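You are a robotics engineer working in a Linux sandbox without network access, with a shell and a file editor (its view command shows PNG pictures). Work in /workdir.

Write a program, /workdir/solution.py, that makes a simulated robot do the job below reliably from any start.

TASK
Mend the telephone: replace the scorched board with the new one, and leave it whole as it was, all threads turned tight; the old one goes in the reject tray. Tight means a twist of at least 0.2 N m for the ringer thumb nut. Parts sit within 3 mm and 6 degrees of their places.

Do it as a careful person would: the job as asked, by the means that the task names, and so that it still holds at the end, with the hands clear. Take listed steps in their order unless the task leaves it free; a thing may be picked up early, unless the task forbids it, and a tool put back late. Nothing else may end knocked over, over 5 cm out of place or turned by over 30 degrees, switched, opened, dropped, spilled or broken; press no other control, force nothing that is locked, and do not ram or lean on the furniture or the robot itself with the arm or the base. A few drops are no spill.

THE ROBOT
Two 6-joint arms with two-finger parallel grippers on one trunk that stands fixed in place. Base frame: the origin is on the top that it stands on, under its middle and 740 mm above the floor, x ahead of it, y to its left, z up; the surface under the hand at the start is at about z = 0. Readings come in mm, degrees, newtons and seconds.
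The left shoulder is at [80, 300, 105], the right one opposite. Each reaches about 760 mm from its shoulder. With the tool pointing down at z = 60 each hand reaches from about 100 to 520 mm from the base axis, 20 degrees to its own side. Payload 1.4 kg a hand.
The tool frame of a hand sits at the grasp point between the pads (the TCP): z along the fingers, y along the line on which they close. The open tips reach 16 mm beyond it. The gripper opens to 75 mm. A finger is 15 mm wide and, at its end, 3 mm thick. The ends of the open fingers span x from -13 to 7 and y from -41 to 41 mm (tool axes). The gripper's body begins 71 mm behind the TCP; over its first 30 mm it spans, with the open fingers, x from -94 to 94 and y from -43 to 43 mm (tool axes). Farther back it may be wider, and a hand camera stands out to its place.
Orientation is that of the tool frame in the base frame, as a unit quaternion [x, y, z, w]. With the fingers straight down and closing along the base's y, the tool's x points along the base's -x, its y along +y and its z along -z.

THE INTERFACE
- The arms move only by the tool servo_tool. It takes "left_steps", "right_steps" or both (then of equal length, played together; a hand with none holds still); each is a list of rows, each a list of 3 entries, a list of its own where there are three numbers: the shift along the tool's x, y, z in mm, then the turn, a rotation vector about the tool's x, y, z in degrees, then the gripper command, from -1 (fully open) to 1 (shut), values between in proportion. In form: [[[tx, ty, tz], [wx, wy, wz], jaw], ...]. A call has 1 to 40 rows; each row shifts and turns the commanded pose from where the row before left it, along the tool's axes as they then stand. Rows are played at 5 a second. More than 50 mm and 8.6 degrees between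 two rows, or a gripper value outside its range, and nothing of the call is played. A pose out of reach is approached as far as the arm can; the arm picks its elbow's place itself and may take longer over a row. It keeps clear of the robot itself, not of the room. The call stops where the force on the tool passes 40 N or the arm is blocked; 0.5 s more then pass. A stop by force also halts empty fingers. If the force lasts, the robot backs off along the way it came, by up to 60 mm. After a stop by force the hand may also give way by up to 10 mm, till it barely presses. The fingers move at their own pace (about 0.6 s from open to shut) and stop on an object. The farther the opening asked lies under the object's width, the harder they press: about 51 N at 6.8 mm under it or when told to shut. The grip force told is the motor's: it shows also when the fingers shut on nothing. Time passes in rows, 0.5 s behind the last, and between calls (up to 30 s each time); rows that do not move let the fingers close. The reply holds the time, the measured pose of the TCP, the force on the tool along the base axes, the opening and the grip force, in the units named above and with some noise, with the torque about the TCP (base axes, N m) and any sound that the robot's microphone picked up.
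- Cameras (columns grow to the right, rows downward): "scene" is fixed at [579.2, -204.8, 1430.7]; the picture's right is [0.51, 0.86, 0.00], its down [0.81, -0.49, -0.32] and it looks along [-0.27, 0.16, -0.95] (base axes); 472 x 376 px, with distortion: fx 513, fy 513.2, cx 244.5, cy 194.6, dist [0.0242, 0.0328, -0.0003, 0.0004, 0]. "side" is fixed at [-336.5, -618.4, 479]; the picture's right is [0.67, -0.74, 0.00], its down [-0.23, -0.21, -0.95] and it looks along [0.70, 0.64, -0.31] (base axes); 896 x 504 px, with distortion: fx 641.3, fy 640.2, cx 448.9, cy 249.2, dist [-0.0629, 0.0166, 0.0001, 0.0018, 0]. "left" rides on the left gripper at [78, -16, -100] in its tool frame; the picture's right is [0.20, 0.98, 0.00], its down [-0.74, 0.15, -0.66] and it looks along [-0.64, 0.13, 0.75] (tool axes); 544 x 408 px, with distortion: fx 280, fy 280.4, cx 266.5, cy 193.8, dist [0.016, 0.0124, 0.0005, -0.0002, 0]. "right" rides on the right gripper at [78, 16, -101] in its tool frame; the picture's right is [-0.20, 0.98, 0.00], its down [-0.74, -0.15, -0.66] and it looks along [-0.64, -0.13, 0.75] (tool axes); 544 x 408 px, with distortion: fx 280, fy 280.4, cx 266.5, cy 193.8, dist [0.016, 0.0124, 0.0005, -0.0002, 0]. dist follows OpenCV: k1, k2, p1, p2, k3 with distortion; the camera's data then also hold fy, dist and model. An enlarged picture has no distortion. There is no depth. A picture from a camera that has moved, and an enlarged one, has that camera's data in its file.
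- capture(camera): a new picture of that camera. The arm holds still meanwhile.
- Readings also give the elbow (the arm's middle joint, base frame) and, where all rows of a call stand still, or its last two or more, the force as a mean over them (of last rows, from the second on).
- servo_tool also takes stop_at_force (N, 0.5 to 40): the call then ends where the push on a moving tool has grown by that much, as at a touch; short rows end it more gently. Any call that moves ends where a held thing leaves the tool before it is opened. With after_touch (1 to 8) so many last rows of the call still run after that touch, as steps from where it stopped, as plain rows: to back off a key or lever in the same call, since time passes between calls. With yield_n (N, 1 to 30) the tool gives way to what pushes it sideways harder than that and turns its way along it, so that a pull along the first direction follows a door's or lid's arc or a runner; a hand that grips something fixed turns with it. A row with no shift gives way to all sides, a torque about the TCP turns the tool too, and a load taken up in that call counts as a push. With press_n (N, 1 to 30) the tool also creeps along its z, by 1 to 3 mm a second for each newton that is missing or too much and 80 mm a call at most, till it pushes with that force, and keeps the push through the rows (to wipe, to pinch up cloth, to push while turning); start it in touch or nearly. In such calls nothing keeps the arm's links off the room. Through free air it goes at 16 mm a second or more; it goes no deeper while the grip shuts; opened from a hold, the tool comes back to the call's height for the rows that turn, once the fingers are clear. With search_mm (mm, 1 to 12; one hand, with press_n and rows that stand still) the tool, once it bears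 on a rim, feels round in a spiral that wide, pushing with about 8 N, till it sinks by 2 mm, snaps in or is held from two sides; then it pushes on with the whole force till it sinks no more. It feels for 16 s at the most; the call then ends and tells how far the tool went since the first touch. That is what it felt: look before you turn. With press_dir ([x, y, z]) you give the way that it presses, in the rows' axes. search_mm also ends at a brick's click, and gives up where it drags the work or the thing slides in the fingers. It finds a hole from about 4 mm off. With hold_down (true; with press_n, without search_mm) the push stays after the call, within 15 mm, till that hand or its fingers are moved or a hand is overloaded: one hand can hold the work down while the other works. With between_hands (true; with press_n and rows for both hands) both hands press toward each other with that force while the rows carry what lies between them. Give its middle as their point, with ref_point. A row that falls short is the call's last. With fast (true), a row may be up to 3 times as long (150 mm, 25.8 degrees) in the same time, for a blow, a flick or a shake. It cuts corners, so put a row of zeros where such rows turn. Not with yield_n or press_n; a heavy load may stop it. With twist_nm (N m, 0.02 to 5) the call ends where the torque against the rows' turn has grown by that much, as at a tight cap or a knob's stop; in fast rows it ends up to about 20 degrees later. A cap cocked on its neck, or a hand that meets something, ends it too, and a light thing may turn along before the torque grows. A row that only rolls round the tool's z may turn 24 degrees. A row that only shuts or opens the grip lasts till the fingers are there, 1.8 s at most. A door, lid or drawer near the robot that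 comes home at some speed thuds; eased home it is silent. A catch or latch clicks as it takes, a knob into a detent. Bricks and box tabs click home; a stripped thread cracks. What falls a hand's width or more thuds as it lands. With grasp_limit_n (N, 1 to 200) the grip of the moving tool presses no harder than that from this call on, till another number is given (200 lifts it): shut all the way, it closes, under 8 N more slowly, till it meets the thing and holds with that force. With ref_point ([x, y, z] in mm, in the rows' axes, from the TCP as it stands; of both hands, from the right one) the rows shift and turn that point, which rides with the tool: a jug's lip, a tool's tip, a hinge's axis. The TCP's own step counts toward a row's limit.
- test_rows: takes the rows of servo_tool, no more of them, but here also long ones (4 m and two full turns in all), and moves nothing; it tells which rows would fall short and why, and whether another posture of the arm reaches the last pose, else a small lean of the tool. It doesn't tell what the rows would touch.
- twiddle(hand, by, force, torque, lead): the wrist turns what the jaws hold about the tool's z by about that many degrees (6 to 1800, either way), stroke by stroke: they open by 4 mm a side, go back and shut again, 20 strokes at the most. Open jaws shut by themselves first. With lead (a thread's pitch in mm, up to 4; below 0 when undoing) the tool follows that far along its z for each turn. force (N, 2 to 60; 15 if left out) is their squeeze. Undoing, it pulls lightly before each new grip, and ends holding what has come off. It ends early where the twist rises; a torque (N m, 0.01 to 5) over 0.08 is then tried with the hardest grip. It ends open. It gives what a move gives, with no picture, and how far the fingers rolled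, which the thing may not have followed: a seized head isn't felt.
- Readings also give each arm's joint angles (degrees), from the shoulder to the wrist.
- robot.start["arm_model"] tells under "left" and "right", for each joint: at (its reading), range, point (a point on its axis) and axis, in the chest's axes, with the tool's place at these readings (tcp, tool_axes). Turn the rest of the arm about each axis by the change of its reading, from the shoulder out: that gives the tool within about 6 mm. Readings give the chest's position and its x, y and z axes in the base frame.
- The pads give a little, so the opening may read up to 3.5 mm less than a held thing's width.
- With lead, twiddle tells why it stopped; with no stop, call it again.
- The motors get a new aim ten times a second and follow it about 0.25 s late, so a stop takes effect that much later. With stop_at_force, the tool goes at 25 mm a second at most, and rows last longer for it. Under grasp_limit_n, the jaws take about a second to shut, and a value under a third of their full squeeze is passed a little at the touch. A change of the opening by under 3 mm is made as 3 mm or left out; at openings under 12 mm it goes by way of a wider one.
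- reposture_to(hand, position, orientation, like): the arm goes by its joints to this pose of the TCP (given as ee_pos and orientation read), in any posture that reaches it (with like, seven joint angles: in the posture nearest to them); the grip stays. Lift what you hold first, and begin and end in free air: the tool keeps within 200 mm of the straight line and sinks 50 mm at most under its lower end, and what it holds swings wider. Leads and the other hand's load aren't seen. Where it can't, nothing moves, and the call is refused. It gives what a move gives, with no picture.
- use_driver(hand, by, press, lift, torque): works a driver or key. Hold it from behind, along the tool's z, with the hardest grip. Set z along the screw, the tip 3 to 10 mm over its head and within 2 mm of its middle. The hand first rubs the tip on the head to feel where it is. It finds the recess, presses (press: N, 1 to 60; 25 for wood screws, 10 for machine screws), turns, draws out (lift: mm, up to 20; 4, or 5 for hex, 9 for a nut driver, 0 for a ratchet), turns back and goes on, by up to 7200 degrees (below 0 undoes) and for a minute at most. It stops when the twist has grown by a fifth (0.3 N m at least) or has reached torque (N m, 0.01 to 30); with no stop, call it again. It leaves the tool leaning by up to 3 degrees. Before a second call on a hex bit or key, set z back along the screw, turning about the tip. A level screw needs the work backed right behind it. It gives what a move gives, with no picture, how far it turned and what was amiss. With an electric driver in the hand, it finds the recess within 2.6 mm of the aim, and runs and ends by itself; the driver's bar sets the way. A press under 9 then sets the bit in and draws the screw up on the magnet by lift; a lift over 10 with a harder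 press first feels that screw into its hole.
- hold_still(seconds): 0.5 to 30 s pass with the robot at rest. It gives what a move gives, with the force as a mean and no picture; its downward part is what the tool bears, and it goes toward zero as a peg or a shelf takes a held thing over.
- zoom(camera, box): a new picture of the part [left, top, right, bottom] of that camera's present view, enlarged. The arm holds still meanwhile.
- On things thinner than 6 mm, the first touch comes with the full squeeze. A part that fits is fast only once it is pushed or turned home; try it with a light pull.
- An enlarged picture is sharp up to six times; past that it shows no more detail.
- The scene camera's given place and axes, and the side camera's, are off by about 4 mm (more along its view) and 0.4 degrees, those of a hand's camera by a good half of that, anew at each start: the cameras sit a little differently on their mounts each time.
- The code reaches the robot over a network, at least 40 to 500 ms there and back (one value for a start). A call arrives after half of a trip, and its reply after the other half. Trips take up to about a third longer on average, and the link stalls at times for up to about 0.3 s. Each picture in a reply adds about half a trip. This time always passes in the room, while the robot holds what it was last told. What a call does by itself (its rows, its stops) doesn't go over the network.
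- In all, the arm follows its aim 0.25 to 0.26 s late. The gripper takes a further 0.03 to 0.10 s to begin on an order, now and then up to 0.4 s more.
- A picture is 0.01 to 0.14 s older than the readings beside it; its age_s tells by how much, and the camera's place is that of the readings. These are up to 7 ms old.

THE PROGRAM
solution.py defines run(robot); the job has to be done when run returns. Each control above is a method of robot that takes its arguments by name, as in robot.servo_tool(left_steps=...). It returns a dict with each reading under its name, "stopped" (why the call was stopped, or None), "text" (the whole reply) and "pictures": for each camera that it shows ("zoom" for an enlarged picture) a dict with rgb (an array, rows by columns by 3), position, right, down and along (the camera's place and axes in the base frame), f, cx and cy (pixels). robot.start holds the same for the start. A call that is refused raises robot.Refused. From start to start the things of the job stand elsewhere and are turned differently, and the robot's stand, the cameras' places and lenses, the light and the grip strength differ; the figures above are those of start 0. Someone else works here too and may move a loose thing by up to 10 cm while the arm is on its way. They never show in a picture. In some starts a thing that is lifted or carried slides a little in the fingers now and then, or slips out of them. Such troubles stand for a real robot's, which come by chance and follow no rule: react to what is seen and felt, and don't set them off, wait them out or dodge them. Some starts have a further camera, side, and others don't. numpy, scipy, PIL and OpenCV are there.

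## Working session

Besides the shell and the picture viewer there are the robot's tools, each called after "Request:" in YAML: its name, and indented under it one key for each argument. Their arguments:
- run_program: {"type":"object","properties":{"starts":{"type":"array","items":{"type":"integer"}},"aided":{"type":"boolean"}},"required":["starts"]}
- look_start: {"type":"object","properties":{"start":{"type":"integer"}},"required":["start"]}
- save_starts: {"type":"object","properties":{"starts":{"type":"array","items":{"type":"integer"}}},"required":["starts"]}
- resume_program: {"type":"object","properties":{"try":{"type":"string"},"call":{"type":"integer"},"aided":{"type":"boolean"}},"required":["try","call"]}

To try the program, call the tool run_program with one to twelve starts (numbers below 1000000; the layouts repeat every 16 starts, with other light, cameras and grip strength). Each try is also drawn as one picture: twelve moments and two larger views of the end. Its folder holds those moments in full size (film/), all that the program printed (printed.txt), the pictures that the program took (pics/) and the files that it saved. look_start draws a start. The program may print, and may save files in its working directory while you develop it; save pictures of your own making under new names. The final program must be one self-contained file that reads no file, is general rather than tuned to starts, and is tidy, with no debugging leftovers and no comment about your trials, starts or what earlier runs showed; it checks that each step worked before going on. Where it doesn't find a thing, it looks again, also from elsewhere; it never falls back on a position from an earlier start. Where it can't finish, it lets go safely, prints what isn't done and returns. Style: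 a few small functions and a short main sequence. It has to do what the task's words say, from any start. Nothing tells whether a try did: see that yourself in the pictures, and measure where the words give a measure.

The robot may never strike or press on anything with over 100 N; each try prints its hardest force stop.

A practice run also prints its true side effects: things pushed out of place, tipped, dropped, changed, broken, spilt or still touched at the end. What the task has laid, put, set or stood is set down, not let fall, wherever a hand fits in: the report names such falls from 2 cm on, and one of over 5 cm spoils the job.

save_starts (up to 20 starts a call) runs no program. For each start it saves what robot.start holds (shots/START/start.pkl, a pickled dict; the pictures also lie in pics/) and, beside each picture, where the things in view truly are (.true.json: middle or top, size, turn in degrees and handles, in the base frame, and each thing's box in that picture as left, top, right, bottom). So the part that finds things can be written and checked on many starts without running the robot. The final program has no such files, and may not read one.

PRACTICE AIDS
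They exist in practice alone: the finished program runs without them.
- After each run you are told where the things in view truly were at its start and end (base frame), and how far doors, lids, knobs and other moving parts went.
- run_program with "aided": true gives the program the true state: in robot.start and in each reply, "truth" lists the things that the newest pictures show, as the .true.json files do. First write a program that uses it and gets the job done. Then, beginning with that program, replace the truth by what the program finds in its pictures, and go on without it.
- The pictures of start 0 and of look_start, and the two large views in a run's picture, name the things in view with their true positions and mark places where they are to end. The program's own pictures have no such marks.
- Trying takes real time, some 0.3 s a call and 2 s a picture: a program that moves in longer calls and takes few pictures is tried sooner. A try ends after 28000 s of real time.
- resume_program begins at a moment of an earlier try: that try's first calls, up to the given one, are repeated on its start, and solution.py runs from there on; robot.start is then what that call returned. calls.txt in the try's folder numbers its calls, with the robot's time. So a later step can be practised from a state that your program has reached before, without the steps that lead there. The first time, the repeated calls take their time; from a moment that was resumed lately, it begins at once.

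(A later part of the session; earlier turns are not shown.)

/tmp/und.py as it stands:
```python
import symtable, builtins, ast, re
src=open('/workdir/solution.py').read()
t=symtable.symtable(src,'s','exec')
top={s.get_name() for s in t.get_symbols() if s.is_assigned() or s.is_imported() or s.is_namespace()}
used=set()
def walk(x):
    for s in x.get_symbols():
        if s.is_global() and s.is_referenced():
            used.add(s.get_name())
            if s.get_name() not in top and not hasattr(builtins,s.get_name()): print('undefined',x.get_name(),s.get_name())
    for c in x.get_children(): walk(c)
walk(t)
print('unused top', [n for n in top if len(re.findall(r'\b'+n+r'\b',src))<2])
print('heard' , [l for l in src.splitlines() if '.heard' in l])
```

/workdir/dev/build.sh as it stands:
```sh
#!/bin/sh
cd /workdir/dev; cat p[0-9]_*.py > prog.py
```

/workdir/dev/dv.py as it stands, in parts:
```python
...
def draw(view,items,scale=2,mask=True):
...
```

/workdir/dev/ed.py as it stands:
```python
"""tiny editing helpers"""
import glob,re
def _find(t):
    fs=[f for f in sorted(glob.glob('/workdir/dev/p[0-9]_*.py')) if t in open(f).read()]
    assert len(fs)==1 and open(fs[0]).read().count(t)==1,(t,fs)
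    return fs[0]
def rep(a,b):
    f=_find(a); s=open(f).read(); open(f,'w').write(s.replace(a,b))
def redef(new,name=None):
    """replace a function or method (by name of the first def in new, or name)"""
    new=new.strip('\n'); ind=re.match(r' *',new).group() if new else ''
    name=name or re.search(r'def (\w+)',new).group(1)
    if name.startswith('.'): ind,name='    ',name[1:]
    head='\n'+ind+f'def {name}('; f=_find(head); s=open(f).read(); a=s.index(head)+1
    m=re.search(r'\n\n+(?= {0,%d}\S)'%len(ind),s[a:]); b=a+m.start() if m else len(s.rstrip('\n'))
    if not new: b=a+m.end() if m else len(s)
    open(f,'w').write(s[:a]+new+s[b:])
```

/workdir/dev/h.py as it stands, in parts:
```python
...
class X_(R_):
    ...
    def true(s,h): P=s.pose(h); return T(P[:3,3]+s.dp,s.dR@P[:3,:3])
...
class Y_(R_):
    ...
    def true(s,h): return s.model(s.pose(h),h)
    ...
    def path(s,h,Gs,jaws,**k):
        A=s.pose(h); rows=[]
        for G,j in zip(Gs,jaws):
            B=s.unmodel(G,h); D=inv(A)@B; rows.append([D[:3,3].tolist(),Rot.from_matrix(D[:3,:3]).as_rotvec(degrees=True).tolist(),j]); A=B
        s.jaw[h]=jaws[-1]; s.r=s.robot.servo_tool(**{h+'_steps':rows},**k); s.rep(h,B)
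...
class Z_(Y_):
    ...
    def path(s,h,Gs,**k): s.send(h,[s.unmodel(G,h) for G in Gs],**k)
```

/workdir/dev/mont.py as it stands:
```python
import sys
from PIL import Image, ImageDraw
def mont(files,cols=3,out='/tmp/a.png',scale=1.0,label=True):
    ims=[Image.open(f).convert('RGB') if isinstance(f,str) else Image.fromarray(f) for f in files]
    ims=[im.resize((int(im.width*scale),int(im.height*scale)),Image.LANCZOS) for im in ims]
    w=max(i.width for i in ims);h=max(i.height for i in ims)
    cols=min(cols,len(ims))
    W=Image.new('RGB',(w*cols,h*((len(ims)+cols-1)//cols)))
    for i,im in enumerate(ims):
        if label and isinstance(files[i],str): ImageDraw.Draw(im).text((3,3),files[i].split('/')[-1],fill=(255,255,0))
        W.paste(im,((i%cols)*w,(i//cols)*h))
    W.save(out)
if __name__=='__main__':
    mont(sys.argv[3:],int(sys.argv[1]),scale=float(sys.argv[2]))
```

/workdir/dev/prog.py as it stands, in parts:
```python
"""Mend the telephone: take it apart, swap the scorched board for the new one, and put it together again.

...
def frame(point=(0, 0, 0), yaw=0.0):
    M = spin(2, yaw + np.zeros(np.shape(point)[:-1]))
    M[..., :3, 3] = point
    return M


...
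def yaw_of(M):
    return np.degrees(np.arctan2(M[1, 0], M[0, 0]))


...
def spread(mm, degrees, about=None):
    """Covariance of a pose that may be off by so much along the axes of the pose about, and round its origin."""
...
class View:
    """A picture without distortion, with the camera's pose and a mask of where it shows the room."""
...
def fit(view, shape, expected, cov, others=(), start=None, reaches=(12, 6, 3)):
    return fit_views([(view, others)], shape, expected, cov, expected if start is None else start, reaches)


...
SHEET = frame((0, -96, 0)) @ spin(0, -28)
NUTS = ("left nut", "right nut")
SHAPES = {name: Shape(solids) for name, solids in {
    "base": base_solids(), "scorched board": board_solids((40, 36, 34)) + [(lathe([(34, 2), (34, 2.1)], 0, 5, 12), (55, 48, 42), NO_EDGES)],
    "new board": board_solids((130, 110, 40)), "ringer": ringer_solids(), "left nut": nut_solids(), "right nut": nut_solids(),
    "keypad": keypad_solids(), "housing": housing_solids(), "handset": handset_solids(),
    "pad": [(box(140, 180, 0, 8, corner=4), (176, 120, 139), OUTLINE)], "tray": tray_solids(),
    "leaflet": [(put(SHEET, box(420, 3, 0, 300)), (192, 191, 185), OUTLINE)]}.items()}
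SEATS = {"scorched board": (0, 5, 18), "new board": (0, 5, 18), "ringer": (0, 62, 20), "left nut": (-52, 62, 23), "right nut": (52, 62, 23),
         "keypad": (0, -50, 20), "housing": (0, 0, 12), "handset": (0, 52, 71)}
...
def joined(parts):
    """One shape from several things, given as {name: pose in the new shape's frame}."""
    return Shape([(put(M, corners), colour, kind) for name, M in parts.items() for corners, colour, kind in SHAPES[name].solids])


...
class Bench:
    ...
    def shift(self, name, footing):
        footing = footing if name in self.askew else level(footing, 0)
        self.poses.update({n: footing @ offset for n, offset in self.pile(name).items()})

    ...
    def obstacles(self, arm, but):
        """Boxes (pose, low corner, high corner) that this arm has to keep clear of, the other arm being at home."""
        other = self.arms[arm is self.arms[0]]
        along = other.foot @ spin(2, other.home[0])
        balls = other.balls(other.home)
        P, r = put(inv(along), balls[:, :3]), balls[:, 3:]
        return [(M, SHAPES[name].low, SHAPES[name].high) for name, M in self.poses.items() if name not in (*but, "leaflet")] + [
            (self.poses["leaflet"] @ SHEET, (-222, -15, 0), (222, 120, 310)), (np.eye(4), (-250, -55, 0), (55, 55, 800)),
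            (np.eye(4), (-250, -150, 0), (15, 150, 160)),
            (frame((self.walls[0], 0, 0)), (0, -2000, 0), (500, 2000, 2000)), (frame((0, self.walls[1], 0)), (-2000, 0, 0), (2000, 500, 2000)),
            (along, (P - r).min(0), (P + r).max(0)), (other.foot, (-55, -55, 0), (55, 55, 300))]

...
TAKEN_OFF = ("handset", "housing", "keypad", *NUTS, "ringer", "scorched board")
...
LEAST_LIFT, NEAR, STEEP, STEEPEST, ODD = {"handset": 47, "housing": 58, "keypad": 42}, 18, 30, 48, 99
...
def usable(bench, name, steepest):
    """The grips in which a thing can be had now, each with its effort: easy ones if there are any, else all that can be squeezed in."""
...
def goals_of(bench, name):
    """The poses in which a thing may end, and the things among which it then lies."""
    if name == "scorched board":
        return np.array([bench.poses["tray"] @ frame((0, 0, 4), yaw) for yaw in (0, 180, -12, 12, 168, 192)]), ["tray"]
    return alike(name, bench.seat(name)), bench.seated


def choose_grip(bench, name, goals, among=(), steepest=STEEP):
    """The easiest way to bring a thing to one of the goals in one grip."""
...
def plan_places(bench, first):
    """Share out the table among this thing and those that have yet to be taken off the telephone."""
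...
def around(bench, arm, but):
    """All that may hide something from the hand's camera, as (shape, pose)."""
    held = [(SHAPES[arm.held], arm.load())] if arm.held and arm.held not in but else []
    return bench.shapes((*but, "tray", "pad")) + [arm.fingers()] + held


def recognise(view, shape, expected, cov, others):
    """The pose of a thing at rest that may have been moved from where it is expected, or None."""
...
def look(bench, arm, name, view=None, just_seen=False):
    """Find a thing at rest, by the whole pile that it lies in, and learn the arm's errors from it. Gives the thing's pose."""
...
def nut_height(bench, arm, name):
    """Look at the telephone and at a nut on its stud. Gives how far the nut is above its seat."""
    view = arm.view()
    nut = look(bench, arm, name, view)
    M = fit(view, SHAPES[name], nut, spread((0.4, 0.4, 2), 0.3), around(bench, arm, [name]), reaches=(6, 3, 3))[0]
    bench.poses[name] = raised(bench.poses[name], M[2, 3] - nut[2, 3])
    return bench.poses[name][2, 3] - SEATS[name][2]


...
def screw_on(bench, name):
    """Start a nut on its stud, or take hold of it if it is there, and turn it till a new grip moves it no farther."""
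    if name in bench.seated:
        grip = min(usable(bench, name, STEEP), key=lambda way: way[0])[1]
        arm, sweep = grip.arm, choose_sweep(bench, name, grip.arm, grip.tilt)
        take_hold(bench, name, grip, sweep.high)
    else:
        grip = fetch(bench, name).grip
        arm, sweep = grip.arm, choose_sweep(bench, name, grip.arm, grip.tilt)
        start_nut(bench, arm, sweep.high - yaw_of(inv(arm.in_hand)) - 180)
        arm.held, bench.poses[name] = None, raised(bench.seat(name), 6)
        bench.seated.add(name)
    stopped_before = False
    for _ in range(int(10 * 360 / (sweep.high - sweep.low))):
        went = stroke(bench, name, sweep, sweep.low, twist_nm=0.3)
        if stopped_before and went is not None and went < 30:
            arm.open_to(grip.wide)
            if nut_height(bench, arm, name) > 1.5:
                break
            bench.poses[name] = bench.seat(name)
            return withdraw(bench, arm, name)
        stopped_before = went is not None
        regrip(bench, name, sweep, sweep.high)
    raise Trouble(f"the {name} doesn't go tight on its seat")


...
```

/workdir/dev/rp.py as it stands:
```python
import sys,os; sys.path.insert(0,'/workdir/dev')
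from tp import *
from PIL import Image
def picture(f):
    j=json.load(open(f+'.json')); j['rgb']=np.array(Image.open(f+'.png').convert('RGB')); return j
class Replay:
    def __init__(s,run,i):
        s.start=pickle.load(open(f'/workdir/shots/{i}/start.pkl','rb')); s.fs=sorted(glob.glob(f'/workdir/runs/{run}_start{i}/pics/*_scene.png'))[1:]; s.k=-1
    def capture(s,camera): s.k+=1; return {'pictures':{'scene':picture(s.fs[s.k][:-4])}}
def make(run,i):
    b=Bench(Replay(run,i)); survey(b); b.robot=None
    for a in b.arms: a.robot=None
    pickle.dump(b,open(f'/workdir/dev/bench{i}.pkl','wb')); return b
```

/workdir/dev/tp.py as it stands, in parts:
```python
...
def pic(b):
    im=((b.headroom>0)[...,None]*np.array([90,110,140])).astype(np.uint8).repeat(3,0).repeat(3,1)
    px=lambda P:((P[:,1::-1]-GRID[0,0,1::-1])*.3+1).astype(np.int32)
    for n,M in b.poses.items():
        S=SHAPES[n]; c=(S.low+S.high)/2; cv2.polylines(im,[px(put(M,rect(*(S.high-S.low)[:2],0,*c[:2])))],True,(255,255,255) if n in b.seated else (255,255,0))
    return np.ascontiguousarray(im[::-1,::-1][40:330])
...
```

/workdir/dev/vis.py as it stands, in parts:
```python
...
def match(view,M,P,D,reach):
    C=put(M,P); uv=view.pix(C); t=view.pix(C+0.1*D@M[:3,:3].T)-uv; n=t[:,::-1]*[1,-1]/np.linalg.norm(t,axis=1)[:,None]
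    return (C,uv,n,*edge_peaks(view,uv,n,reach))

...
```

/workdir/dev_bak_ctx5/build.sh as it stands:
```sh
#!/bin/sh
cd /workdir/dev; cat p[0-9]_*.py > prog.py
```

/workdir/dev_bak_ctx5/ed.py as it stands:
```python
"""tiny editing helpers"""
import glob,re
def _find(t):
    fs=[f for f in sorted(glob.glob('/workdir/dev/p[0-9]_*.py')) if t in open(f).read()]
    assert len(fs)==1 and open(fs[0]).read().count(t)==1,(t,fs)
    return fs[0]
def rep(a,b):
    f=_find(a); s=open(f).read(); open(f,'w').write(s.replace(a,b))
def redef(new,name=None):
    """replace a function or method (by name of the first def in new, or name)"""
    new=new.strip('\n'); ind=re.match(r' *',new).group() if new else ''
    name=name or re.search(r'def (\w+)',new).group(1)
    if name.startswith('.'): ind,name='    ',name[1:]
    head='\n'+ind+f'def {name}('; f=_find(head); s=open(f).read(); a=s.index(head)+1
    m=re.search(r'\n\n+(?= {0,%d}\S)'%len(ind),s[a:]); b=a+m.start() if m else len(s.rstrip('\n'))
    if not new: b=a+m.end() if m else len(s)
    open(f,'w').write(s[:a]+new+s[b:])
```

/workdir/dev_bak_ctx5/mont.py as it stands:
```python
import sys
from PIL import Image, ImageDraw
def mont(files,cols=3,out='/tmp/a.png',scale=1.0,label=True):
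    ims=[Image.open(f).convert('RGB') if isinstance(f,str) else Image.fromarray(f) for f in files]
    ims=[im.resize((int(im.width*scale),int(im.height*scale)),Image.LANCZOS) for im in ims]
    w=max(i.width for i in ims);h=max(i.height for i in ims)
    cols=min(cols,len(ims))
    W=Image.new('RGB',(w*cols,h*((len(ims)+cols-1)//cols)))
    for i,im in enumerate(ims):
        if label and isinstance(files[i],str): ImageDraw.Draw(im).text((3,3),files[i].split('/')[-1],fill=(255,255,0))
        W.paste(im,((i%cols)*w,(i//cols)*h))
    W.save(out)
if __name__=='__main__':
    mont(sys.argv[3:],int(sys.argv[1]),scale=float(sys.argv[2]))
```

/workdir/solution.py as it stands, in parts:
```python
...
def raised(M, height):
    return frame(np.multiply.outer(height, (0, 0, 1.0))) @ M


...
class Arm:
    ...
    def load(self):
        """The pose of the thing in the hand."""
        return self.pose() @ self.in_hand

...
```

```bash
cd /workdir/dev; export OMP_NUM_THREADS=1 OPENBLAS_NUM_THREADS=1; cat > r1.py <<'E'
from rp import *
b=make('060',111)
print({n:(M[:3,3].round().tolist(),round(yaw_of(M))) for n,M in b.poses.items()},b.front,b.walls)
im=pic(b)
# true poses
b.shift('base',frame((187,91,0),-98))
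b.poses['handset']=frame((81,545,0),49); b.seated.discard('handset')
for name in ('housing','keypad','left nut','right nut','ringer','scorched board'):
    gone=TAKEN_OFF[:TAKEN_OFF.index(name)]
    t=copy(b); t.poses={n:M for n,M in b.poses.items() if n not in gone or n=='handset'}; t.seated=b.seated-set(gone)
    u=usable(t,name,STEEP); print(name,len(u),[(round(c,1),g.arm.side,g.tilt) for c,g in sorted(u,key=lambda w:w[0])[:4]], choose_grip(t,name,*goals_of(t,name)).cost)
keep=prog.choose_spot
def cs(bench,name,whim):
    m=keep(bench,name,whim); print('  spot',name,round(m.cost,1),None if m.goal is None else m.goal[:2,3].round()); return m
prog.choose_spot=cs
try: plan_places(b,'housing')
except Trouble as e: print(e)
mont([im],1)
E
time python r1.py
```

```text
{'tray': ([340.0, -150.0, 0.0], -90), 'pad': ([215.0, 441.0, 0.0], -96), 'new board': ([215.0, 441.0, 8.0], -95), 'base': ([181.0, 91.0, 0.0], -98), 'scorched board': ([186.0, 90.0, 18.0], -98), 'ringer': ([243.0, 82.0, 20.0], -98), 'left nut': ([250.0, 134.0, 23.0], -98), 'right nut': ([235.0, 31.0, 23.0], -98), 'keypad': ([132.0, 98.0, 20.0], -98), 'housing': ([181.0, 91.0, 12.0], -98), 'handset': ([233.0, 84.0, 71.0], -98), 'leaflet': ([562.0, 291.0, 0.0], -104)} -60.0 [720. 720.]
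housing 11 [(np.float64(3.4), 'left', 12), (np.float64(3.6), 'left', 18), (np.float64(4.0), 'left', 24), (np.float64(4.0), 'right', 18)] 6.704467275004564
keypad 11 [(np.float64(1.7), 'left', -18), (np.float64(1.8), 'right', -6), (np.float64(1.9), 'left', -12), (np.float64(2.1), 'right', -12)] 3.346375681973915
left nut 26 [(np.float64(5.5), 'left', 12), (np.float64(5.5), 'left', 12), (np.float64(5.5), 'left', 12), (np.float64(5.8), 'left', 6)] 6.421919791438588
right nut 48 [(np.float64(5.7), 'left', 12), (np.float64(5.7), 'left', 12), (np.float64(5.7), 'left', 12), (np.float64(5.7), 'left', 12)] 6.7662135029202135
ringer 22 [(np.float64(0.7), 'left', 0), (np.float64(0.7), 'left', 0), (np.float64(0.8), 'left', 6), (np.float64(0.8), 'left', 6)] 1.4392320142268873
scorched board 28 [(np.float64(0.6), 'left', 0), (np.float64(0.6), 'left', 0), (np.float64(0.7), 'left', 6), (np.float64(0.7), 'left', 6)] 1.9376048232650014
  spot housing 17.8 [266. 262.]
  spot keypad 11.0 [388. 444.]
  spot ringer 8.2 [ 166. -450.]
  spot left nut 31.1 [361.  11.]
  spot right nut 15.7 [ 177. -136.]
real	0m38.512s
user	0m38.209s
sys	0m0.292s
```

```bash
cd /workdir/dev; export OMP_NUM_THREADS=1 OPENBLAS_NUM_THREADS=1; cat > r2.py <<'E'
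from rp import *
base=frame((325,-113,0),-82)
names=['base','new board','ringer','left nut','right nut']
pile={n:frame(SEATS[n]) if n in SEATS else np.eye(4) for n in names}
shape=joined(pile); ims=[]
fs=[f for f in sorted(glob.glob('/workdir/runs/060_start106/pics/*_right.png'),key=lambda f:int(os.path.basename(f).split('_')[0]))]
print(len(fs),[os.path.basename(f) for f in fs[-5:]])
for f in fs[-30:]:
    v=View(picture(f[:-4]))
    cov=spread((15,15,10),4)
    M=recognise(v,shape,base,cov,[])
    if M is None: print(f[-14:],'none'); continue
    M,_,e=fit(v,shape,base,cov,[],M,(4,3))
    out=[]
    for n in NUTS:
        N=M@pile[n]; others=[(SHAPES[k],M@pile[k]) for k in names if k!=n]
        F,_,e2=fit(v,SHAPES[n],N,spread((0.4,0.4,2),0.3),others,reaches=(6,3,3)); out.append((round((inv(N)@F)[2,3],1),round(e2,2)))
    print(f[-14:],round(e,2),out); ims.append(draw(v,[(SHAPES[k],M@pile[k]) for k in names],1,False))
mont(ims[-9:],3,out='/tmp/b.png')
E
time python r2.py
```

```text
235 ['1140_right.png', '1142_right.png', '1152_right.png', '1154_right.png', '1161_right.png']
1038_right.png 0.39 [(np.float64(0.3), 0.66), (np.float64(-0.2), 0.46)]
1040_right.png 0.38 [(np.float64(0.3), 0.66), (np.float64(-0.1), 0.46)]
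1042_right.png 0.38 [(np.float64(0.3), 0.68), (np.float64(-0.1), 0.48)]
1049_right.png 0.36 [(np.float64(0.3), 0.61), (np.float64(-0.1), 0.51)]
1051_right.png 0.36 [(np.float64(0.3), 0.63), (np.float64(-0.0), 0.49)]
1057_right.png 0.35 [(np.float64(0.3), 0.65), (np.float64(-0.1), 0.51)]
1062_right.png 0.38 [(np.float64(0.3), 0.65), (np.float64(-0.2), 0.46)]
1064_right.png 0.38 [(np.float64(0.2), 0.65), (np.float64(-0.1), 0.5)]
1066_right.png 0.37 [(np.float64(0.2), 0.64), (np.float64(-0.1), 0.52)]
1074_right.png 0.36 [(np.float64(0.3), 0.62), (np.float64(-0.1), 0.51)]
1076_right.png 0.36 [(np.float64(0.3), 0.64), (np.float64(-0.1), 0.48)]
1083_right.png 0.36 [(np.float64(0.3), 0.6), (np.float64(-0.1), 0.52)]
1088_right.png 0.38 [(np.float64(0.3), 0.67), (np.float64(-0.2), 0.49)]
1090_right.png 0.38 [(np.float64(0.2), 0.64), (np.float64(-0.2), 0.48)]
1092_right.png 0.38 [(np.float64(0.3), 0.67), (np.float64(-0.2), 0.5)]
1099_right.png 0.36 [(np.float64(0.3), 0.61), (np.float64(-0.1), 0.53)]
1101_right.png 0.36 [(np.float64(0.2), 0.63), (np.float64(-0.1), 0.51)]
1107_right.png 0.36 [(np.float64(0.2), 0.66), (np.float64(-0.2), 0.5)]
1112_right.png 0.39 [(np.float64(0.3), 0.65), (np.float64(-0.2), 0.49)]
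1114_right.png 0.38 [(np.float64(0.2), 0.65), (np.float64(-0.1), 0.5)]
1116_right.png 0.37 [(np.float64(0.3), 0.66), (np.float64(-0.1), 0.49)]
1123_right.png 0.36 [(np.float64(0.2), 0.63), (np.float64(-0.1), 0.51)]
1125_right.png 0.36 [(np.float64(0.3), 0.63), (np.float64(-0.0), 0.49)]
1131_right.png 0.37 [(np.float64(0.4), 0.65), (np.float64(-0.1), 0.5)]
1138_right.png 0.4 [(np.float64(0.3), 0.58), (np.float64(-0.1), 0.49)]
1140_right.png 0.39 [(np.float64(0.3), 0.58), (np.float64(-0.1), 0.51)]
1142_right.png 0.4 [(np.float64(0.2), 0.54), (np.float64(-0.2), 0.49)]
1152_right.png 0.35 [(np.float64(0.2), 0.53), (np.float64(-0.0), 0.49)]
1154_right.png 0.35 [(np.float64(0.3), 0.44), (np.float64(-0.1), 0.47)]
1161_right.png 0.37 [(np.float64(0.3), 0.63), (np.float64(0.0), 0.52)]
real	0m30.271s
user	0m30.297s
sys	0m1.487s
```

```bash
cd /workdir/dev; export OMP_NUM_THREADS=1 OPENBLAS_NUM_THREADS=1; tail -22 ../runs/060_start111/calls.txt | tr '\n' ';'; echo; sed -n 1683,1719p ../solution.py; cat > r3.py <<'E'
from rp import *
b0=pickle.load(open('bench111.pkl','rb'))
for dx,dy in [(0,0),(-10,0),(10,0),(0,-10),(0,10),(-20,0),(-10,10)]:
  b=copy(b0); b.poses=dict(b0.poses); b.seated=set(b0.seated)
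  b.shift('base',frame((181+dx,91+dy,0),-98))
  b.poses['handset']=frame((81,545,0),49); b.seated.discard('handset')
  out=[]
  for name in ('housing','keypad','left nut','right nut','ringer','scorched board'):
    gone=TAKEN_OFF[:TAKEN_OFF.index(name)]
    t=copy(b); t.poses={n:M for n,M in b.poses.items() if n not in gone or n=='handset'}; t.seated=b.seated-set(gone)
    u=usable(t,name,STEEP); out.append((name,len(u),round(float(choose_grip(t,name,*goals_of(t,name)).cost),1)))
  print(dx,dy,out,flush=True)
E
cat > r4.py <<'E'
from rp import *
base=frame((325,-113,0),-82)
names=['base','new board','ringer','left nut','right nut']
pile={n:frame(SEATS[n]) if n in SEATS else np.eye(4) for n in names}
shape=joined(pile)
for k in (1038,1049,1057,1131):
    v=View(picture(f'/workdir/runs/060_start106/pics/{k}_right'))
    cov=spread((15,15,10),4)
    M=recognise(v,shape,base,cov,[]); M,_,e=fit(v,shape,base,cov,[],M,(4,3))
    for n in NUTS:
      out=[]
      for h in (0,1.5,3,4.5,6,8):
        N=M@pile[n]; others=[(SHAPES[k],M@pile[k]) for k in names if k!=n]
        F=raised(N,h)
        for _ in range(2): F,_,e2=fit(v,SHAPES[n],F,spread((0.4,0.4,2),0.3),others,reaches=(6,3,3)); F=raised(N,(inv(N)@F)[2,3])
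        out.append(f'{h}->{(inv(N)@F)[2,3]:.1f}({e2:.2f})')
      print(k,n,*out)
E
(python r3.py > /tmp/o1 2>&1 & python r4.py > /tmp/o2 2>&1; wait); cat /tmp/o1 /tmp/o2
```

```text
40 118.8 s capture;41 124.0 s servo_tool;42 126.9 s servo_tool;43 128.3 s servo_tool;44 133.1 s servo_tool;45 135.3 s servo_tool;46 136.6 s servo_tool;47 141.4 s servo_tool;48 142.7 s servo_tool;49 147.3 s servo_tool;50 148.7 s servo_tool;51 153.2 s servo_tool;52 154.5 s servo_tool;53 159.3 s servo_tool;54 160.7 s servo_tool;55 165.0 s servo_tool;56 166.3 s servo_tool;57 171.6 s servo_tool;58 172.9 s servo_tool;59 177.4 s servo_tool;60 181.6 s servo_tool;61 182.9 s servo_tool;
def withdraw(bench, arm, name):
    M, hand = bench.poses[name], inv(bench.poses[name]) @ arm.pose()
    arm.glide(M @ drawn_back(arm.grip._replace(hand=hand), NEAR + 6 * (arm.grip.tilt == ODD)), 8)
    arm.glide(hover(arm, name, M, hand))


def clutter(bench, arm, view, goal):
    """The area in mm², at and round the place for the thing in the hand, that should be bare table and isn't."""
    shape = SHAPES[arm.held]
    seen, expected, depth = backdrop(view, bench.shapes() + around(bench, arm, bench.poses), bench.over_table)
    open_table = cv2.erode(view.clear & (expected == tone(TABLE_COLOUR)).all(2), np.ones((21, 21)))
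    odd = open_table & view.region(put(goal, shape.points) * (1, 1, 0), 16) & (norm((seen - expected) * (0.25, 1, 1), axis=2) > 0.2)
    return ((depth[odd > 0] / view.f) ** 2).sum()


def set_down(bench, arm, goal):
    """Stand the thing in the hand on the table or in the tray. If something is in its way, the loose things near by are looked for."""
    name, view = arm.held, arm.view()
    see_held(bench, arm, view)
    blocked = clutter(bench, arm, view, goal) > 120
    if not blocked:
        arm.settle(raised(goal, 14) @ inv(arm.in_hand), 2.5)
    if blocked or touch_down(arm, goal) > 13:
        shun(bench, name, goal)
        bench.strays |= {n for n in set(SEATS) - bench.seated - {name} if (cells(n, bench.poses[n], 100) & cells(name, goal, 5)).any()}
        raise Trouble(f"something is in the way of the {name}")
    release(bench, arm, goal[2, 3] if lean_of(goal) < 1 else 0)
    withdraw(bench, arm, name)
    if lean_of(goal) > 1:
        return find_again(bench, name)
    if arm.grip.tilt == ODD:
        find_vantage(bench, arm, name, arm.pose())
    look(bench, arm, name)


# ---------------------------------------------------------------- seating parts

0 0 [('housing', 11, 18.0), ('keypad', 10, 4.0), ('left nut', 26, 6.4), ('right nut', 48, 6.7), ('ringer', 22, 1.4), ('scorched board', 27, 1.8)]
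-10 0 [('housing', 0, inf), ('keypad', 7, 5.2), ('left nut', 26, 6.4), ('right nut', 48, 6.7), ('ringer', 22, 1.4), ('scorched board', 26, 1.8)]
10 0 [('housing', 11, 4.2), ('keypad', 13, 2.9), ('left nut', 26, 6.4), ('right nut', 48, 6.8), ('ringer', 22, 1.5), ('scorched board', 28, 1.9)]
0 -10 [('housing', 11, 18.1), ('keypad', 8, 3.2), ('left nut', 30, 6.5), ('right nut', 48, 6.8), ('ringer', 23, 1.5), ('scorched board', 27, 1.8)]
0 10 [('housing', 11, 18.1), ('keypad', 10, 2.5), ('left nut', 24, 6.4), ('right nut', 48, 6.7), ('ringer', 22, 1.4), ('scorched board', 26, 2.2)]
-20 0 [('housing', 0, inf), ('keypad', 5, 11.1), ('left nut', 26, 6.3), ('right nut', 48, 6.7), ('ringer', 22, 1.4), ('scorched board', 25, 2.5)]
-10 10 [('housing', 0, inf), ('keypad', 7, 3.1), ('left nut', 24, 6.3), ('right nut', 48, 6.7), ('ringer', 22, 1.3), ('scorched board', 25, 2.1)]
1038 left nut 0->0.3(0.66) 1.5->0.4(0.66) 3->0.4(0.67) 4.5->0.4(0.65) 6->0.5(0.65) 8->9.3(0.12)
1038 right nut 0->-0.2(0.46) 1.5->-0.2(0.46) 3->-0.1(0.46) 4.5->-0.1(0.46) 6->6.4(0.10) 8->10.3(0.08)
1049 left nut 0->0.3(0.60) 1.5->0.3(0.60) 3->0.4(0.60) 4.5->0.4(0.61) 6->9.1(0.14) 8->9.3(0.13)
1049 right nut 0->-0.1(0.51) 1.5->-0.1(0.51) 3->-0.1(0.51) 4.5->-0.1(0.51) 6->8.9(0.09) 8->9.6(0.09)
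1057 left nut 0->0.3(0.65) 1.5->0.3(0.65) 3->0.4(0.64) 4.5->0.4(0.64) 6->9.0(0.15) 8->9.2(0.14)
1057 right nut 0->-0.1(0.51) 1.5->-0.1(0.51) 3->-0.0(0.51) 4.5->-0.0(0.50) 6->9.0(0.11) 8->9.0(0.11)
1131 left nut 0->0.5(0.64) 1.5->0.5(0.63) 3->0.5(0.63) 4.5->0.5(0.63) 6->9.0(0.14) 8->9.3(0.13)
1131 right nut 0->-0.1(0.50) 1.5->-0.1(0.50) 3->-0.1(0.50) 4.5->-0.1(0.50) 6->9.6(0.09) 8->9.8(0.08)
```

```bash
cd /workdir/dev; sed -n 1275,1308p ../solution.py; sed -n 1345,1362p ../solution.py; sed -n 1397,1415p ../solution.py; sed -n 1575,1627p ../solution.py; grep -n "handset" p*.py | cut -c1-200 | head -12; python - <<'E'
import json,glob
for f in glob.glob('/workdir/shots/111/pics/000_scene.true.json'):
    t=json.load(open(f)); t=t['things'] if isinstance(t,dict) else t
    print([x for x in t if 'handset' in x['name']])
E
```

```text
def find_way(bench, arm, goal, margin=25):
    """Postures that lead to the goal clear of everything: straight there, or by others tried from both ends, or with a smaller margin."""
    start, load = arm.goal, arm.cargo()
    ends = np.array([start, goal])
    at_ends = bench.room(arm, ends, load)

    def clear(a, b):
        q = finely([a, b], 3)
        needed = np.minimum(margin, (at_ends - 3 + 0.6 * abs(q[:, None, :4] - ends[:, :4]).max(2)).min(1))
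        return (bench.room(arm, q, load) > needed).all()

    def extended(ways, via):
        nearest = sorted(ways[1:], key=lambda way: norm(way[-1] - via))[:2]
        return next((way + [via] for way in ways[:1] + nearest if clear(way[-1], via)), None)

    if clear(start, goal):
        return [goal]
    vias = start + bench.chance.uniform(-0.1, 1.1, (1500, 6)) * (goal - start)
    vias[:, 1:4] += bench.chance.uniform(0, 1, (1500, 1)) * (HOME - vias)[:, 1:4]
    vias = np.vstack([bench.chance.normal(vias, 12), bench.chance.normal(ends.repeat(200, 0), 8)])
    vias = vias[leeway(vias) > 3]
    vias = vias[bench.room(arm, vias, load) > margin + 3]
    trees = [[start]], [[goal]]
    for via in vias[np.argsort(norm(vias[:, None] - ends, axis=2).sum(1))]:
        out, back = (extended(ways, via) for ways in trees)
        if out and back:
            return out[1:] + back[-2::-1]
        for ways, way in zip(trees, (out, back)):
            ways += [way] if way else []
    if margin < 9:
        raise Trouble(f"there is no clear way for the {arm.side} arm")
    return find_way(bench, arm, goal, margin - 6)


def recognise(view, shape, expected, cov, others):
    """The pose of a thing at rest that may have been moved from where it is expected, or None."""
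    still = fit(view, shape, expected, cov, others, reaches=(5, 3, 3))
    sure_still = support(view, shape, still, others)
    loose, size, M = cov + spread((10, 10, 0), (0, 0, 6)), (shape.high - shape.low)[:2].min(), still[0]
    if still[2] < 0.42 or sure_still < 2:
        far = scan(view, shape, expected, 130, range(-60, 61, 10), min(11, size / 5), others, 250)[1]
        close = scan(view, shape, expected, 30, range(-10, 11, 5), 3, others)[1]
        starts = [expected, close, scan(view, shape, far, 12, range(-6, 7, 3), 2, others)[1]]
        starts += [home_in(view, shape, near, loose, others) for near in (expected, far)]
        matches = [fit(view, shape, start, loose, others, reaches=(12, 8, 5, 3)) for start in starts]
        M = max(matches, key=lambda match: match[2] * support(view, shape, (match[0], None, 0.3), others))[0]
    moved = best_fit(view, shape, level(M, expected[2, 3]), loose, others, M @ frame(hops(4, 7)))
    sure_moved = support(view, shape, moved, others)
    if max(sure_still, sure_moved) > 1:
        return (still if sure_still > max(1, 0.9 * sure_moved) else moved)[0]
    return None

def see_held(bench, arm, view):
    """Find how the thing in the hand sits between the fingers now, searching more widely if it has slid.

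    The camera looks along the handset, so it can't tell a slide of that the long way, nor its edges from those of the cradle.
    """
    shape, M, pads, fingers = SHAPES[arm.held], arm.load(), inv(arm.in_hand) @ frame(PAD), [arm.fingers()]
    if arm.held == "handset" and not has_moved(M, bench.seat("handset"), 30, 20):
        return
    along = 0.1 if arm.held == "handset" else 1
    firm = spread((1.5 * along, 0.7, 1.5), (1, 2, 1), pads)
    match = max((fit(view, shape, M, firm, fingers, reaches=reaches) for reaches in ((4, 3), (12, 6, 3))), key=lambda match: match[2])
    if match[2] < 0.8 * arm.likeness or has_moved(M, match[0], 3, 3):
        slides = motion([(x * along, 0, z, 0, turn, 0) for x, z, turn in product((-8, -4, 0, 4, 8), (-4, 0, 4, 8), range(-18, 19, 6))])
        loose = spread((6 * along, 0.7, 6), (1.5, 10, 1.5), pads)
        slid = best_fit(view, shape, M, loose, fingers, [match[0], *M @ pads @ slides @ inv(pads)])
        match = slid if slid[2] > 1.15 * match[2] else match
    arm.in_hand, arm.likeness = inv(arm.pose()) @ match[0], match[2]


def find_again(bench, name):
    """Search for a thing that has been moved or has fallen: with a hand's camera, round where it was or where the scene camera has it."""
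    pile, last, evidence = bench.pile(name) if name == "base" else {name: np.eye(4)}, bench.footing(name), []
    shape, ways = joined(pile), ways_to_lie(name, yaw_of(last))
    for radius in (0, 0, 0, 250, 0, 600, 0):
        arm = min(bench.arms, key=lambda arm: norm((arm.foot - bench.poses[name])[:2, 3]) + 250 * (not arm.trained) + 400 * bool(arm.held))
        if radius or not arm.trained:
            guess_from_above(bench, name, pile, level(last, 0), radius or 150)
            evidence = []
        if not arm.trained:
            return
        evidence = evidence[-3:] + list(gather(bench, arm, name, shape))
        if evidence:
            _, M, colour, edges = identify(bench, shape, ways, evidence, bench.poses[name][:3, 3])
            if edges > 0.39 - 0.02 * len(evidence) and colour > 0.42:
                bench.askew |= {name} & set(SEATS)
                return bench.shift(name, as_before(name, M, last))
    bench.shift(name, last)
    raise Trouble(f"the {name} can't be found")


# ---------------------------------------------------------------- taking and putting

def reach_for(bench, name, grip):
    """Bring the open fingers round a thing, by eye."""
    arm, planned = grip.arm, bench.poses[name]
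    train(bench, arm, "base" if name in bench.askew else bench.root(name))
    arm.jaws = grip.wide
    find_vantage(bench, arm, name, hover(arm, name, planned, grip.hand))
    look(bench, arm, name)
    if name == "new board":
        check_way_round(bench, arm, name)
    for _ in range(3):
        M = bench.poses[name]
        if has_moved(planned, M, 40, 12):
            raise Trouble(f"the {name} has been moved")
        travel(bench, arm, arm.posture(hover(arm, name, M, grip.hand)))
        if not has_moved(M, look(bench, arm, name), 5, 3):
            break
    planned = bench.poses[name]
    arm.glide(planned @ drawn_back(grip, NEAR + 6))
    M = look(bench, arm, name)
    if has_moved(planned, M, 12, 8):
        raise Trouble(f"the {name} has been moved")
    if has_moved(arm.pose(), M @ drawn_back(grip, NEAR + 6), 2.5, 2):
        arm.settle(M @ drawn_back(grip, NEAR + 4), 1.5)
    arm.glide(M @ grip.hand, 8)
    if has_moved(arm.pose(), M @ grip.hand, 5, 3):
        arm.relax()
        raise Trouble(f"the fingers met something on the way to the {name}")
    arm.settle(M @ grip.hand, 1)


p2_models.py:2:# Each has its origin in the middle of its underside. The telephone's x runs along the handset, its y to the rear.
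p2_models.py:68:def handset_solids():
p2_models.py:99:    "keypad": keypad_solids(), "housing": housing_solids(), "handset": handset_solids(),
p2_models.py:103:         "keypad": (0, -50, 20), "housing": (0, 0, 12), "handset": (0, 52, 71)}
p2_models.py:107:TOPPLED = {"handset": [(0, 113), (0, -113), (0, 142), (0, -142), (0, 180)], "ringer": [(0, 95), (0, -95), (0, 180)],
p5_plan.py:8:GRIPS = {"handset": [((0, 0, 34), heading, 34.4, 52) for heading in (0, 180)],
p5_plan.py:14:PINCHES = {"handset": [(frame((x, 0, 9), 90), 56, 70) for x in (-79, 79)],
p5_plan.py:20:TAKEN_OFF = ("handset", "housing", "keypad", *NUTS, "ringer", "scorched board")
p5_plan.py:21:BULKY_FIRST = ("scorched board", "new board", "housing", "handset", "keypad", "ringer", *NUTS)
p5_plan.py:22:LEAST_LIFT, NEAR, STEEP, STEEPEST, ODD = {"handset": 47, "housing": 58, "keypad": 42}, 18, 30, 48, 99
p6_skills.py:64:    The camera looks along the handset, so it can't tell a slide of that the long way, nor its edges from those of the cradle.
p6_skills.py:67:    if arm.held == "handset" and not has_moved(M, bench.seat("handset"), 30, 20):
[{'name': 'telephone handset', 'centre': [239.0, 84.0, 95.0], 'size': [214.0, 56.0, 47.0], 'yaw': -98.0, 'tilt': 0, 'foot_top_z': [71.0, 118.0], 'box': [170, 175, 240, 226]}]
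```

View /workdir/runs/060_start103/film.png

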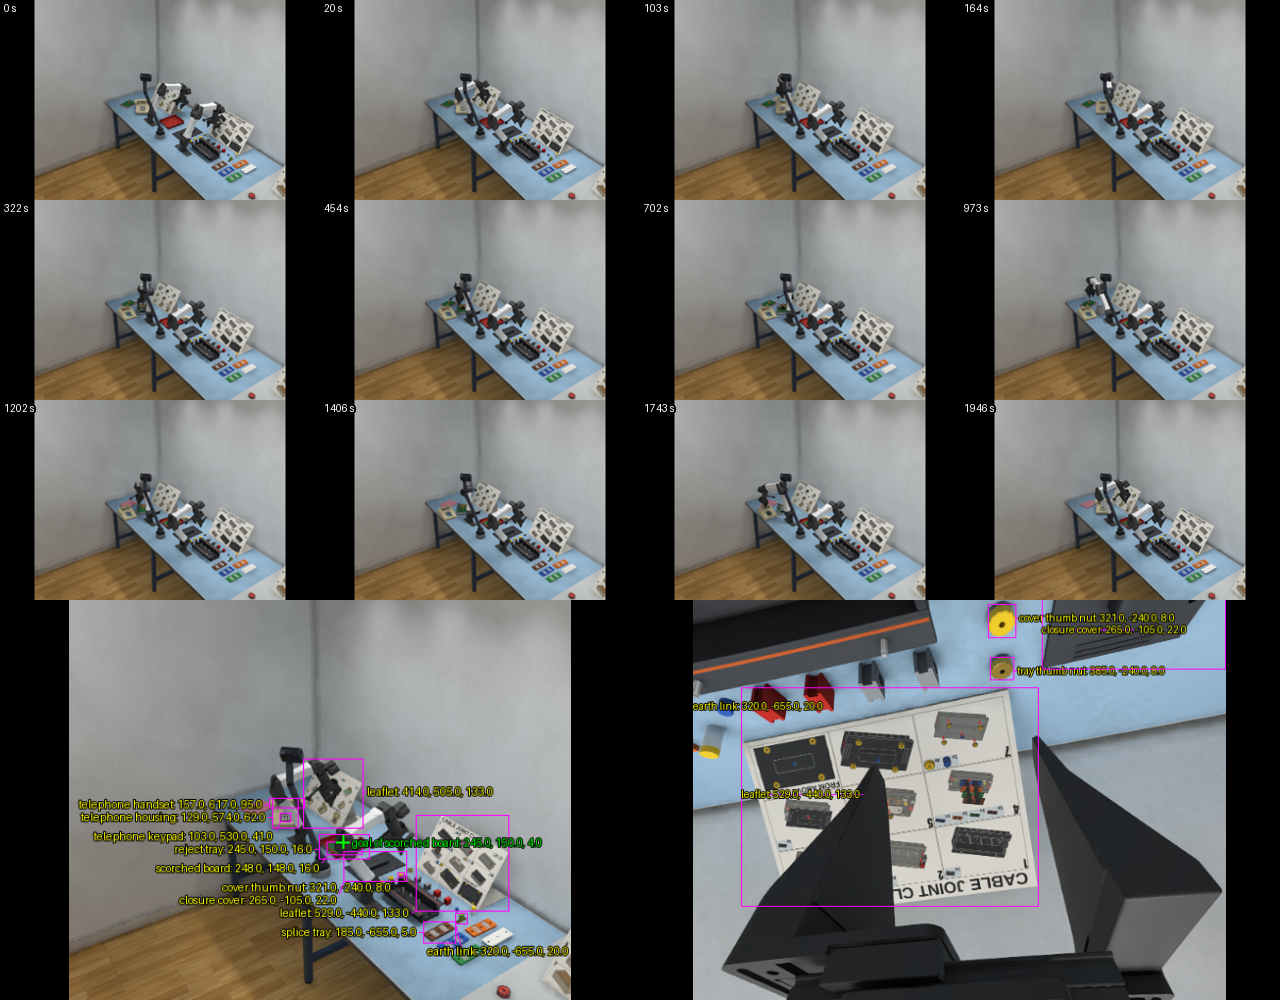

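```bash
cd /workdir/dev; export OMP_NUM_THREADS=1 OPENBLAS_NUM_THREADS=1; python - <<'E'
from ed import *
rep('''(np.eye(4), (-250, -55, 0), (55, 55, 800)),
            (np.eye(4), (-250, -150, 0), (15, 150, 160)),''','''(np.eye(4), (-250, -55, 0), (32, 55, 800)),
            (np.eye(4), (-250, -150, 0), (15, 150, 160)), (np.eye(4), (-55, -55, 0), (55, 55, 40)),''')
rep('''    nut = look(bench, arm, name, view)
    M = fit(view, SHAPES[name], nut, spread((0.4, 0.4, 2), 0.3), around(bench, arm, [name]), reaches=(6, 3, 3))[0]
''','''    nut, others = look(bench, arm, name, view), around(bench, arm, [name])
    starts = [nut, *(raised(nut, SEATS[name][2] + up - nut[2, 3]) for up in (0, 4))]
    matches = [fit(view, SHAPES[name], start, spread((0.4, 0.4, 2), 0.3), others, reaches=(6, 3, 3)) for start in starts]
    M = max(matches, key=lambda match: match[2])[0]
''')
rep("if nut_height(bench, arm, name) > 1.5:","if nut_height(bench, arm, name) > 2:")
E
sh build.sh; (python r3.py > /tmp/o1 2>&1 &) ; python - <<'E'
import glob,os
from mont import mont
import numpy as np
from PIL import Image
fs=sorted(glob.glob('/workdir/runs/060_start103/pics/*_left.png'),key=lambda f:int(os.path.basename(f).split('_')[0]))
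sel=fs[7:15]+fs[-20:-4]
print([os.path.basename(f)[:-9] for f in sel])
ims=[np.array(Image.open(f).convert('RGB').resize((326,245))) for f in sel]
mont(ims,6)
E
sleep 12; cat /tmp/o1
```

```text
['030', '033', '037', '042', '046', '055', '058', '060', '955', '956', '962', '967', '972', '974', '976', '978', '980', '982', '984', '987', '991', '999', '1006', '1013']
0 0 [('housing', 11, 1.7), ('keypad', 13, 1.5), ('left nut', 26, 6.4), ('right nut', 48, 6.7), ('ringer', 22, 1.4), ('scorched board', 29, 1.8)]
-10 0 [('housing', 11, 3.4), ('keypad', 11, 2.4), ('left nut', 26, 6.4), ('right nut', 48, 6.7), ('ringer', 22, 1.4), ('scorched board', 29, 1.8)]
10 0 [('housing', 11, 1.8), ('keypad', 17, 1.2), ('left nut', 26, 6.4), ('right nut', 48, 6.8), ('ringer', 22, 1.5), ('scorched board', 29, 1.9)]
0 -10 [('housing', 11, 1.7), ('keypad', 13, 2.5), ('left nut', 30, 6.5), ('right nut', 48, 6.8), ('ringer', 23, 1.5), ('scorched board', 29, 1.8)]
0 10 [('housing', 11, 1.7), ('keypad', 13, 1.5), ('left nut', 24, 6.4), ('right nut', 48, 6.7), ('ringer', 22, 1.4), ('scorched board', 28, 2.2)]
```

View /tmp/a.png

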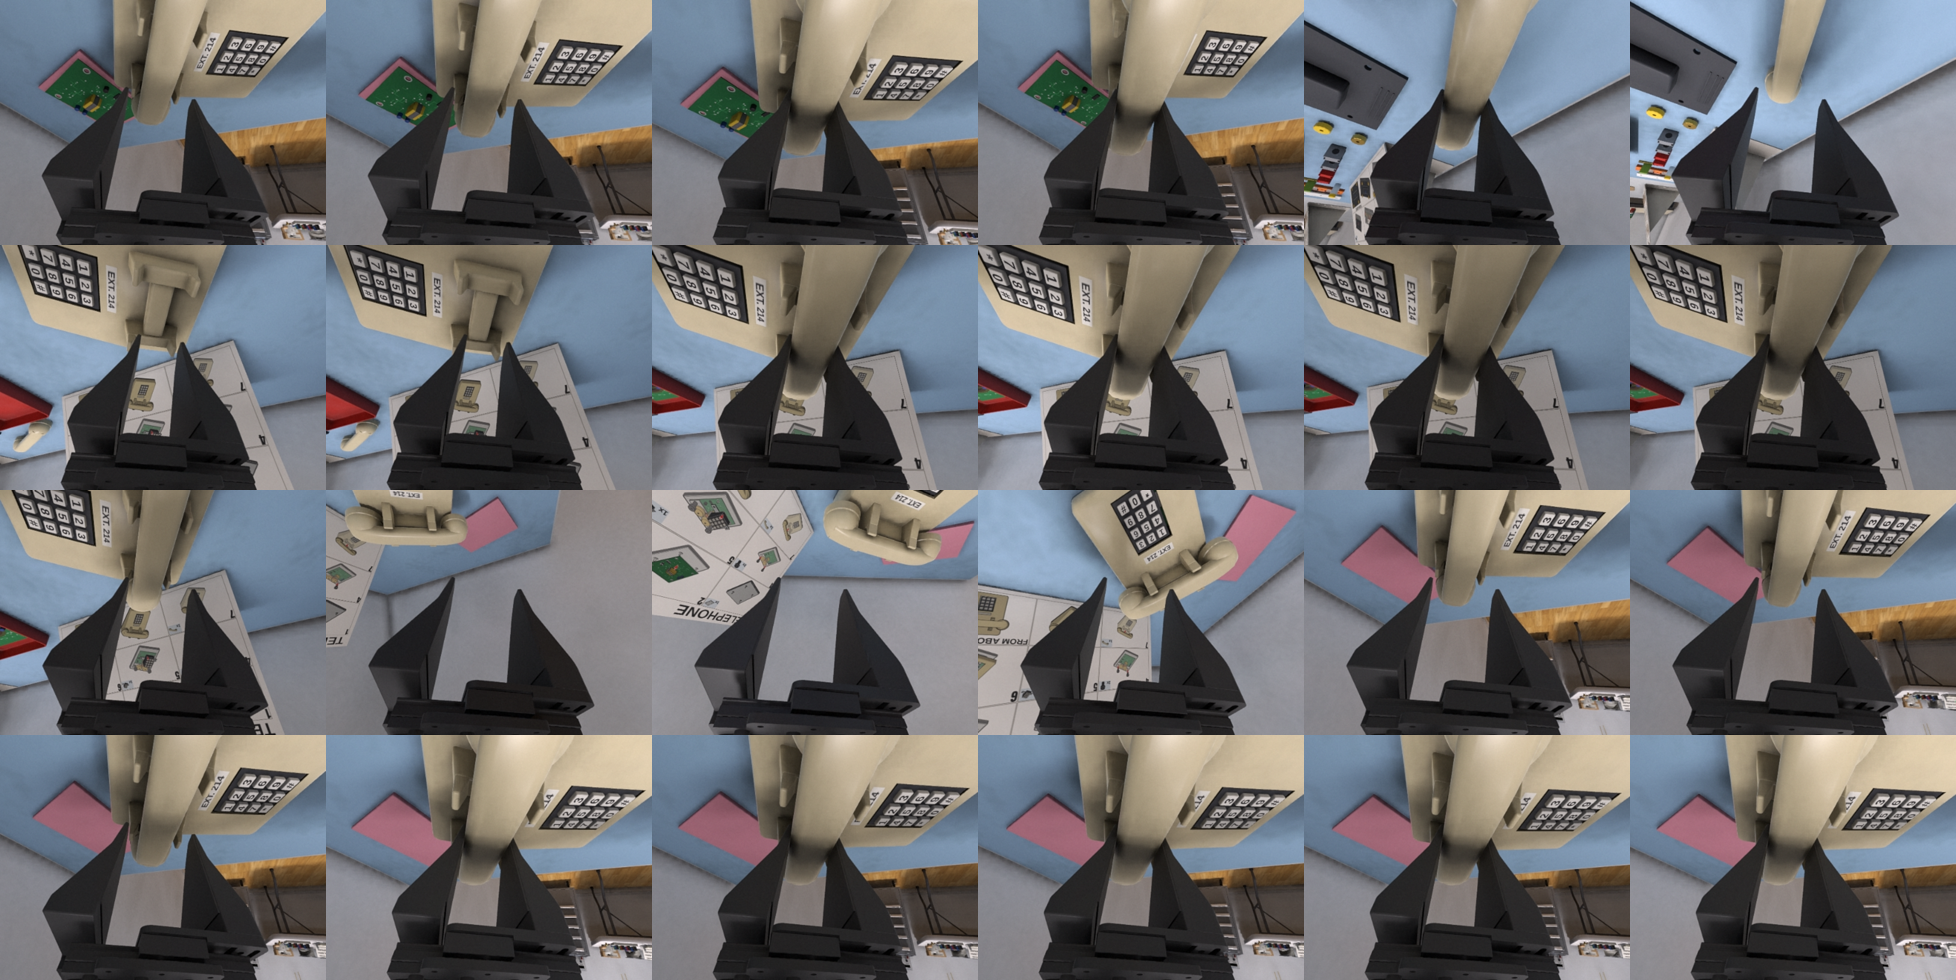

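View /workdir/shots/111/pics/000_side.png

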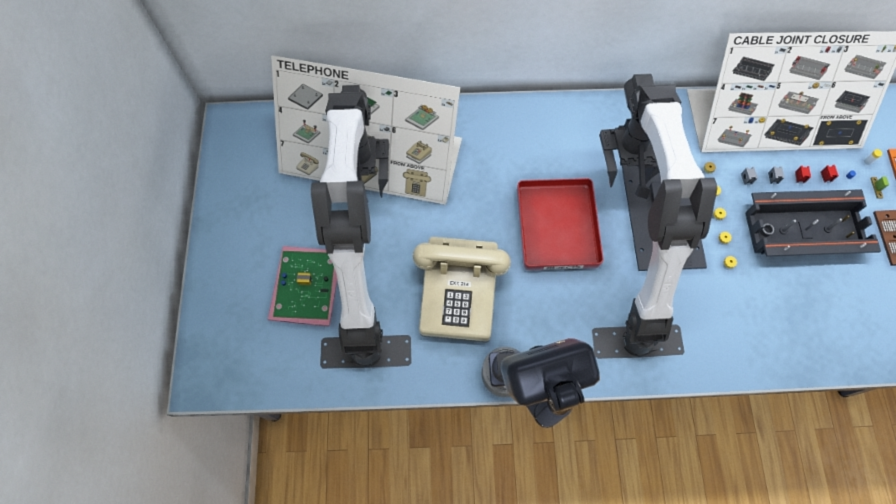

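```bash
cd /workdir/dev; python - <<'E'
from ed import *
rep("(-55, -55, 0), (55, 55, 40)),","(-55, -55, 0), (55, 55, 55)),")
E
sh build.sh; cp prog.py ../solution.py; python /tmp/und.py; awk 'length>150' ../solution.py | wc -l; diff ../runs/060_start111/solution.py ../solution.py
```

```text
unused top []
heard []
0
853,854c853,854
<             (self.poses["leaflet"] @ SHEET, (-222, -15, 0), (222, 120, 310)), (np.eye(4), (-250, -55, 0), (55, 55, 800)),
<             (np.eye(4), (-250, -150, 0), (15, 150, 160)),
---
>             (self.poses["leaflet"] @ SHEET, (-222, -15, 0), (222, 120, 310)), (np.eye(4), (-250, -55, 0), (32, 55, 800)),
>             (np.eye(4), (-250, -150, 0), (15, 150, 160)), (np.eye(4), (-55, -55, 0), (55, 55, 55)),
1859,1860c1859,1862
<     nut = look(bench, arm, name, view)
<     M = fit(view, SHAPES[name], nut, spread((0.4, 0.4, 2), 0.3), around(bench, arm, [name]), reaches=(6, 3, 3))[0]
---
>     nut, others = look(bench, arm, name, view), around(bench, arm, [name])
>     starts = [nut, *(raised(nut, SEATS[name][2] + up - nut[2, 3]) for up in (0, 4))]
>     matches = [fit(view, SHAPES[name], start, spread((0.4, 0.4, 2), 0.3), others, reaches=(6, 3, 3)) for start in starts]
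>     M = max(matches, key=lambda match: match[2])[0]
1957c1959
<             if nut_height(bench, arm, name) > 1.5:
---
>             if nut_height(bench, arm, name) > 2:
```

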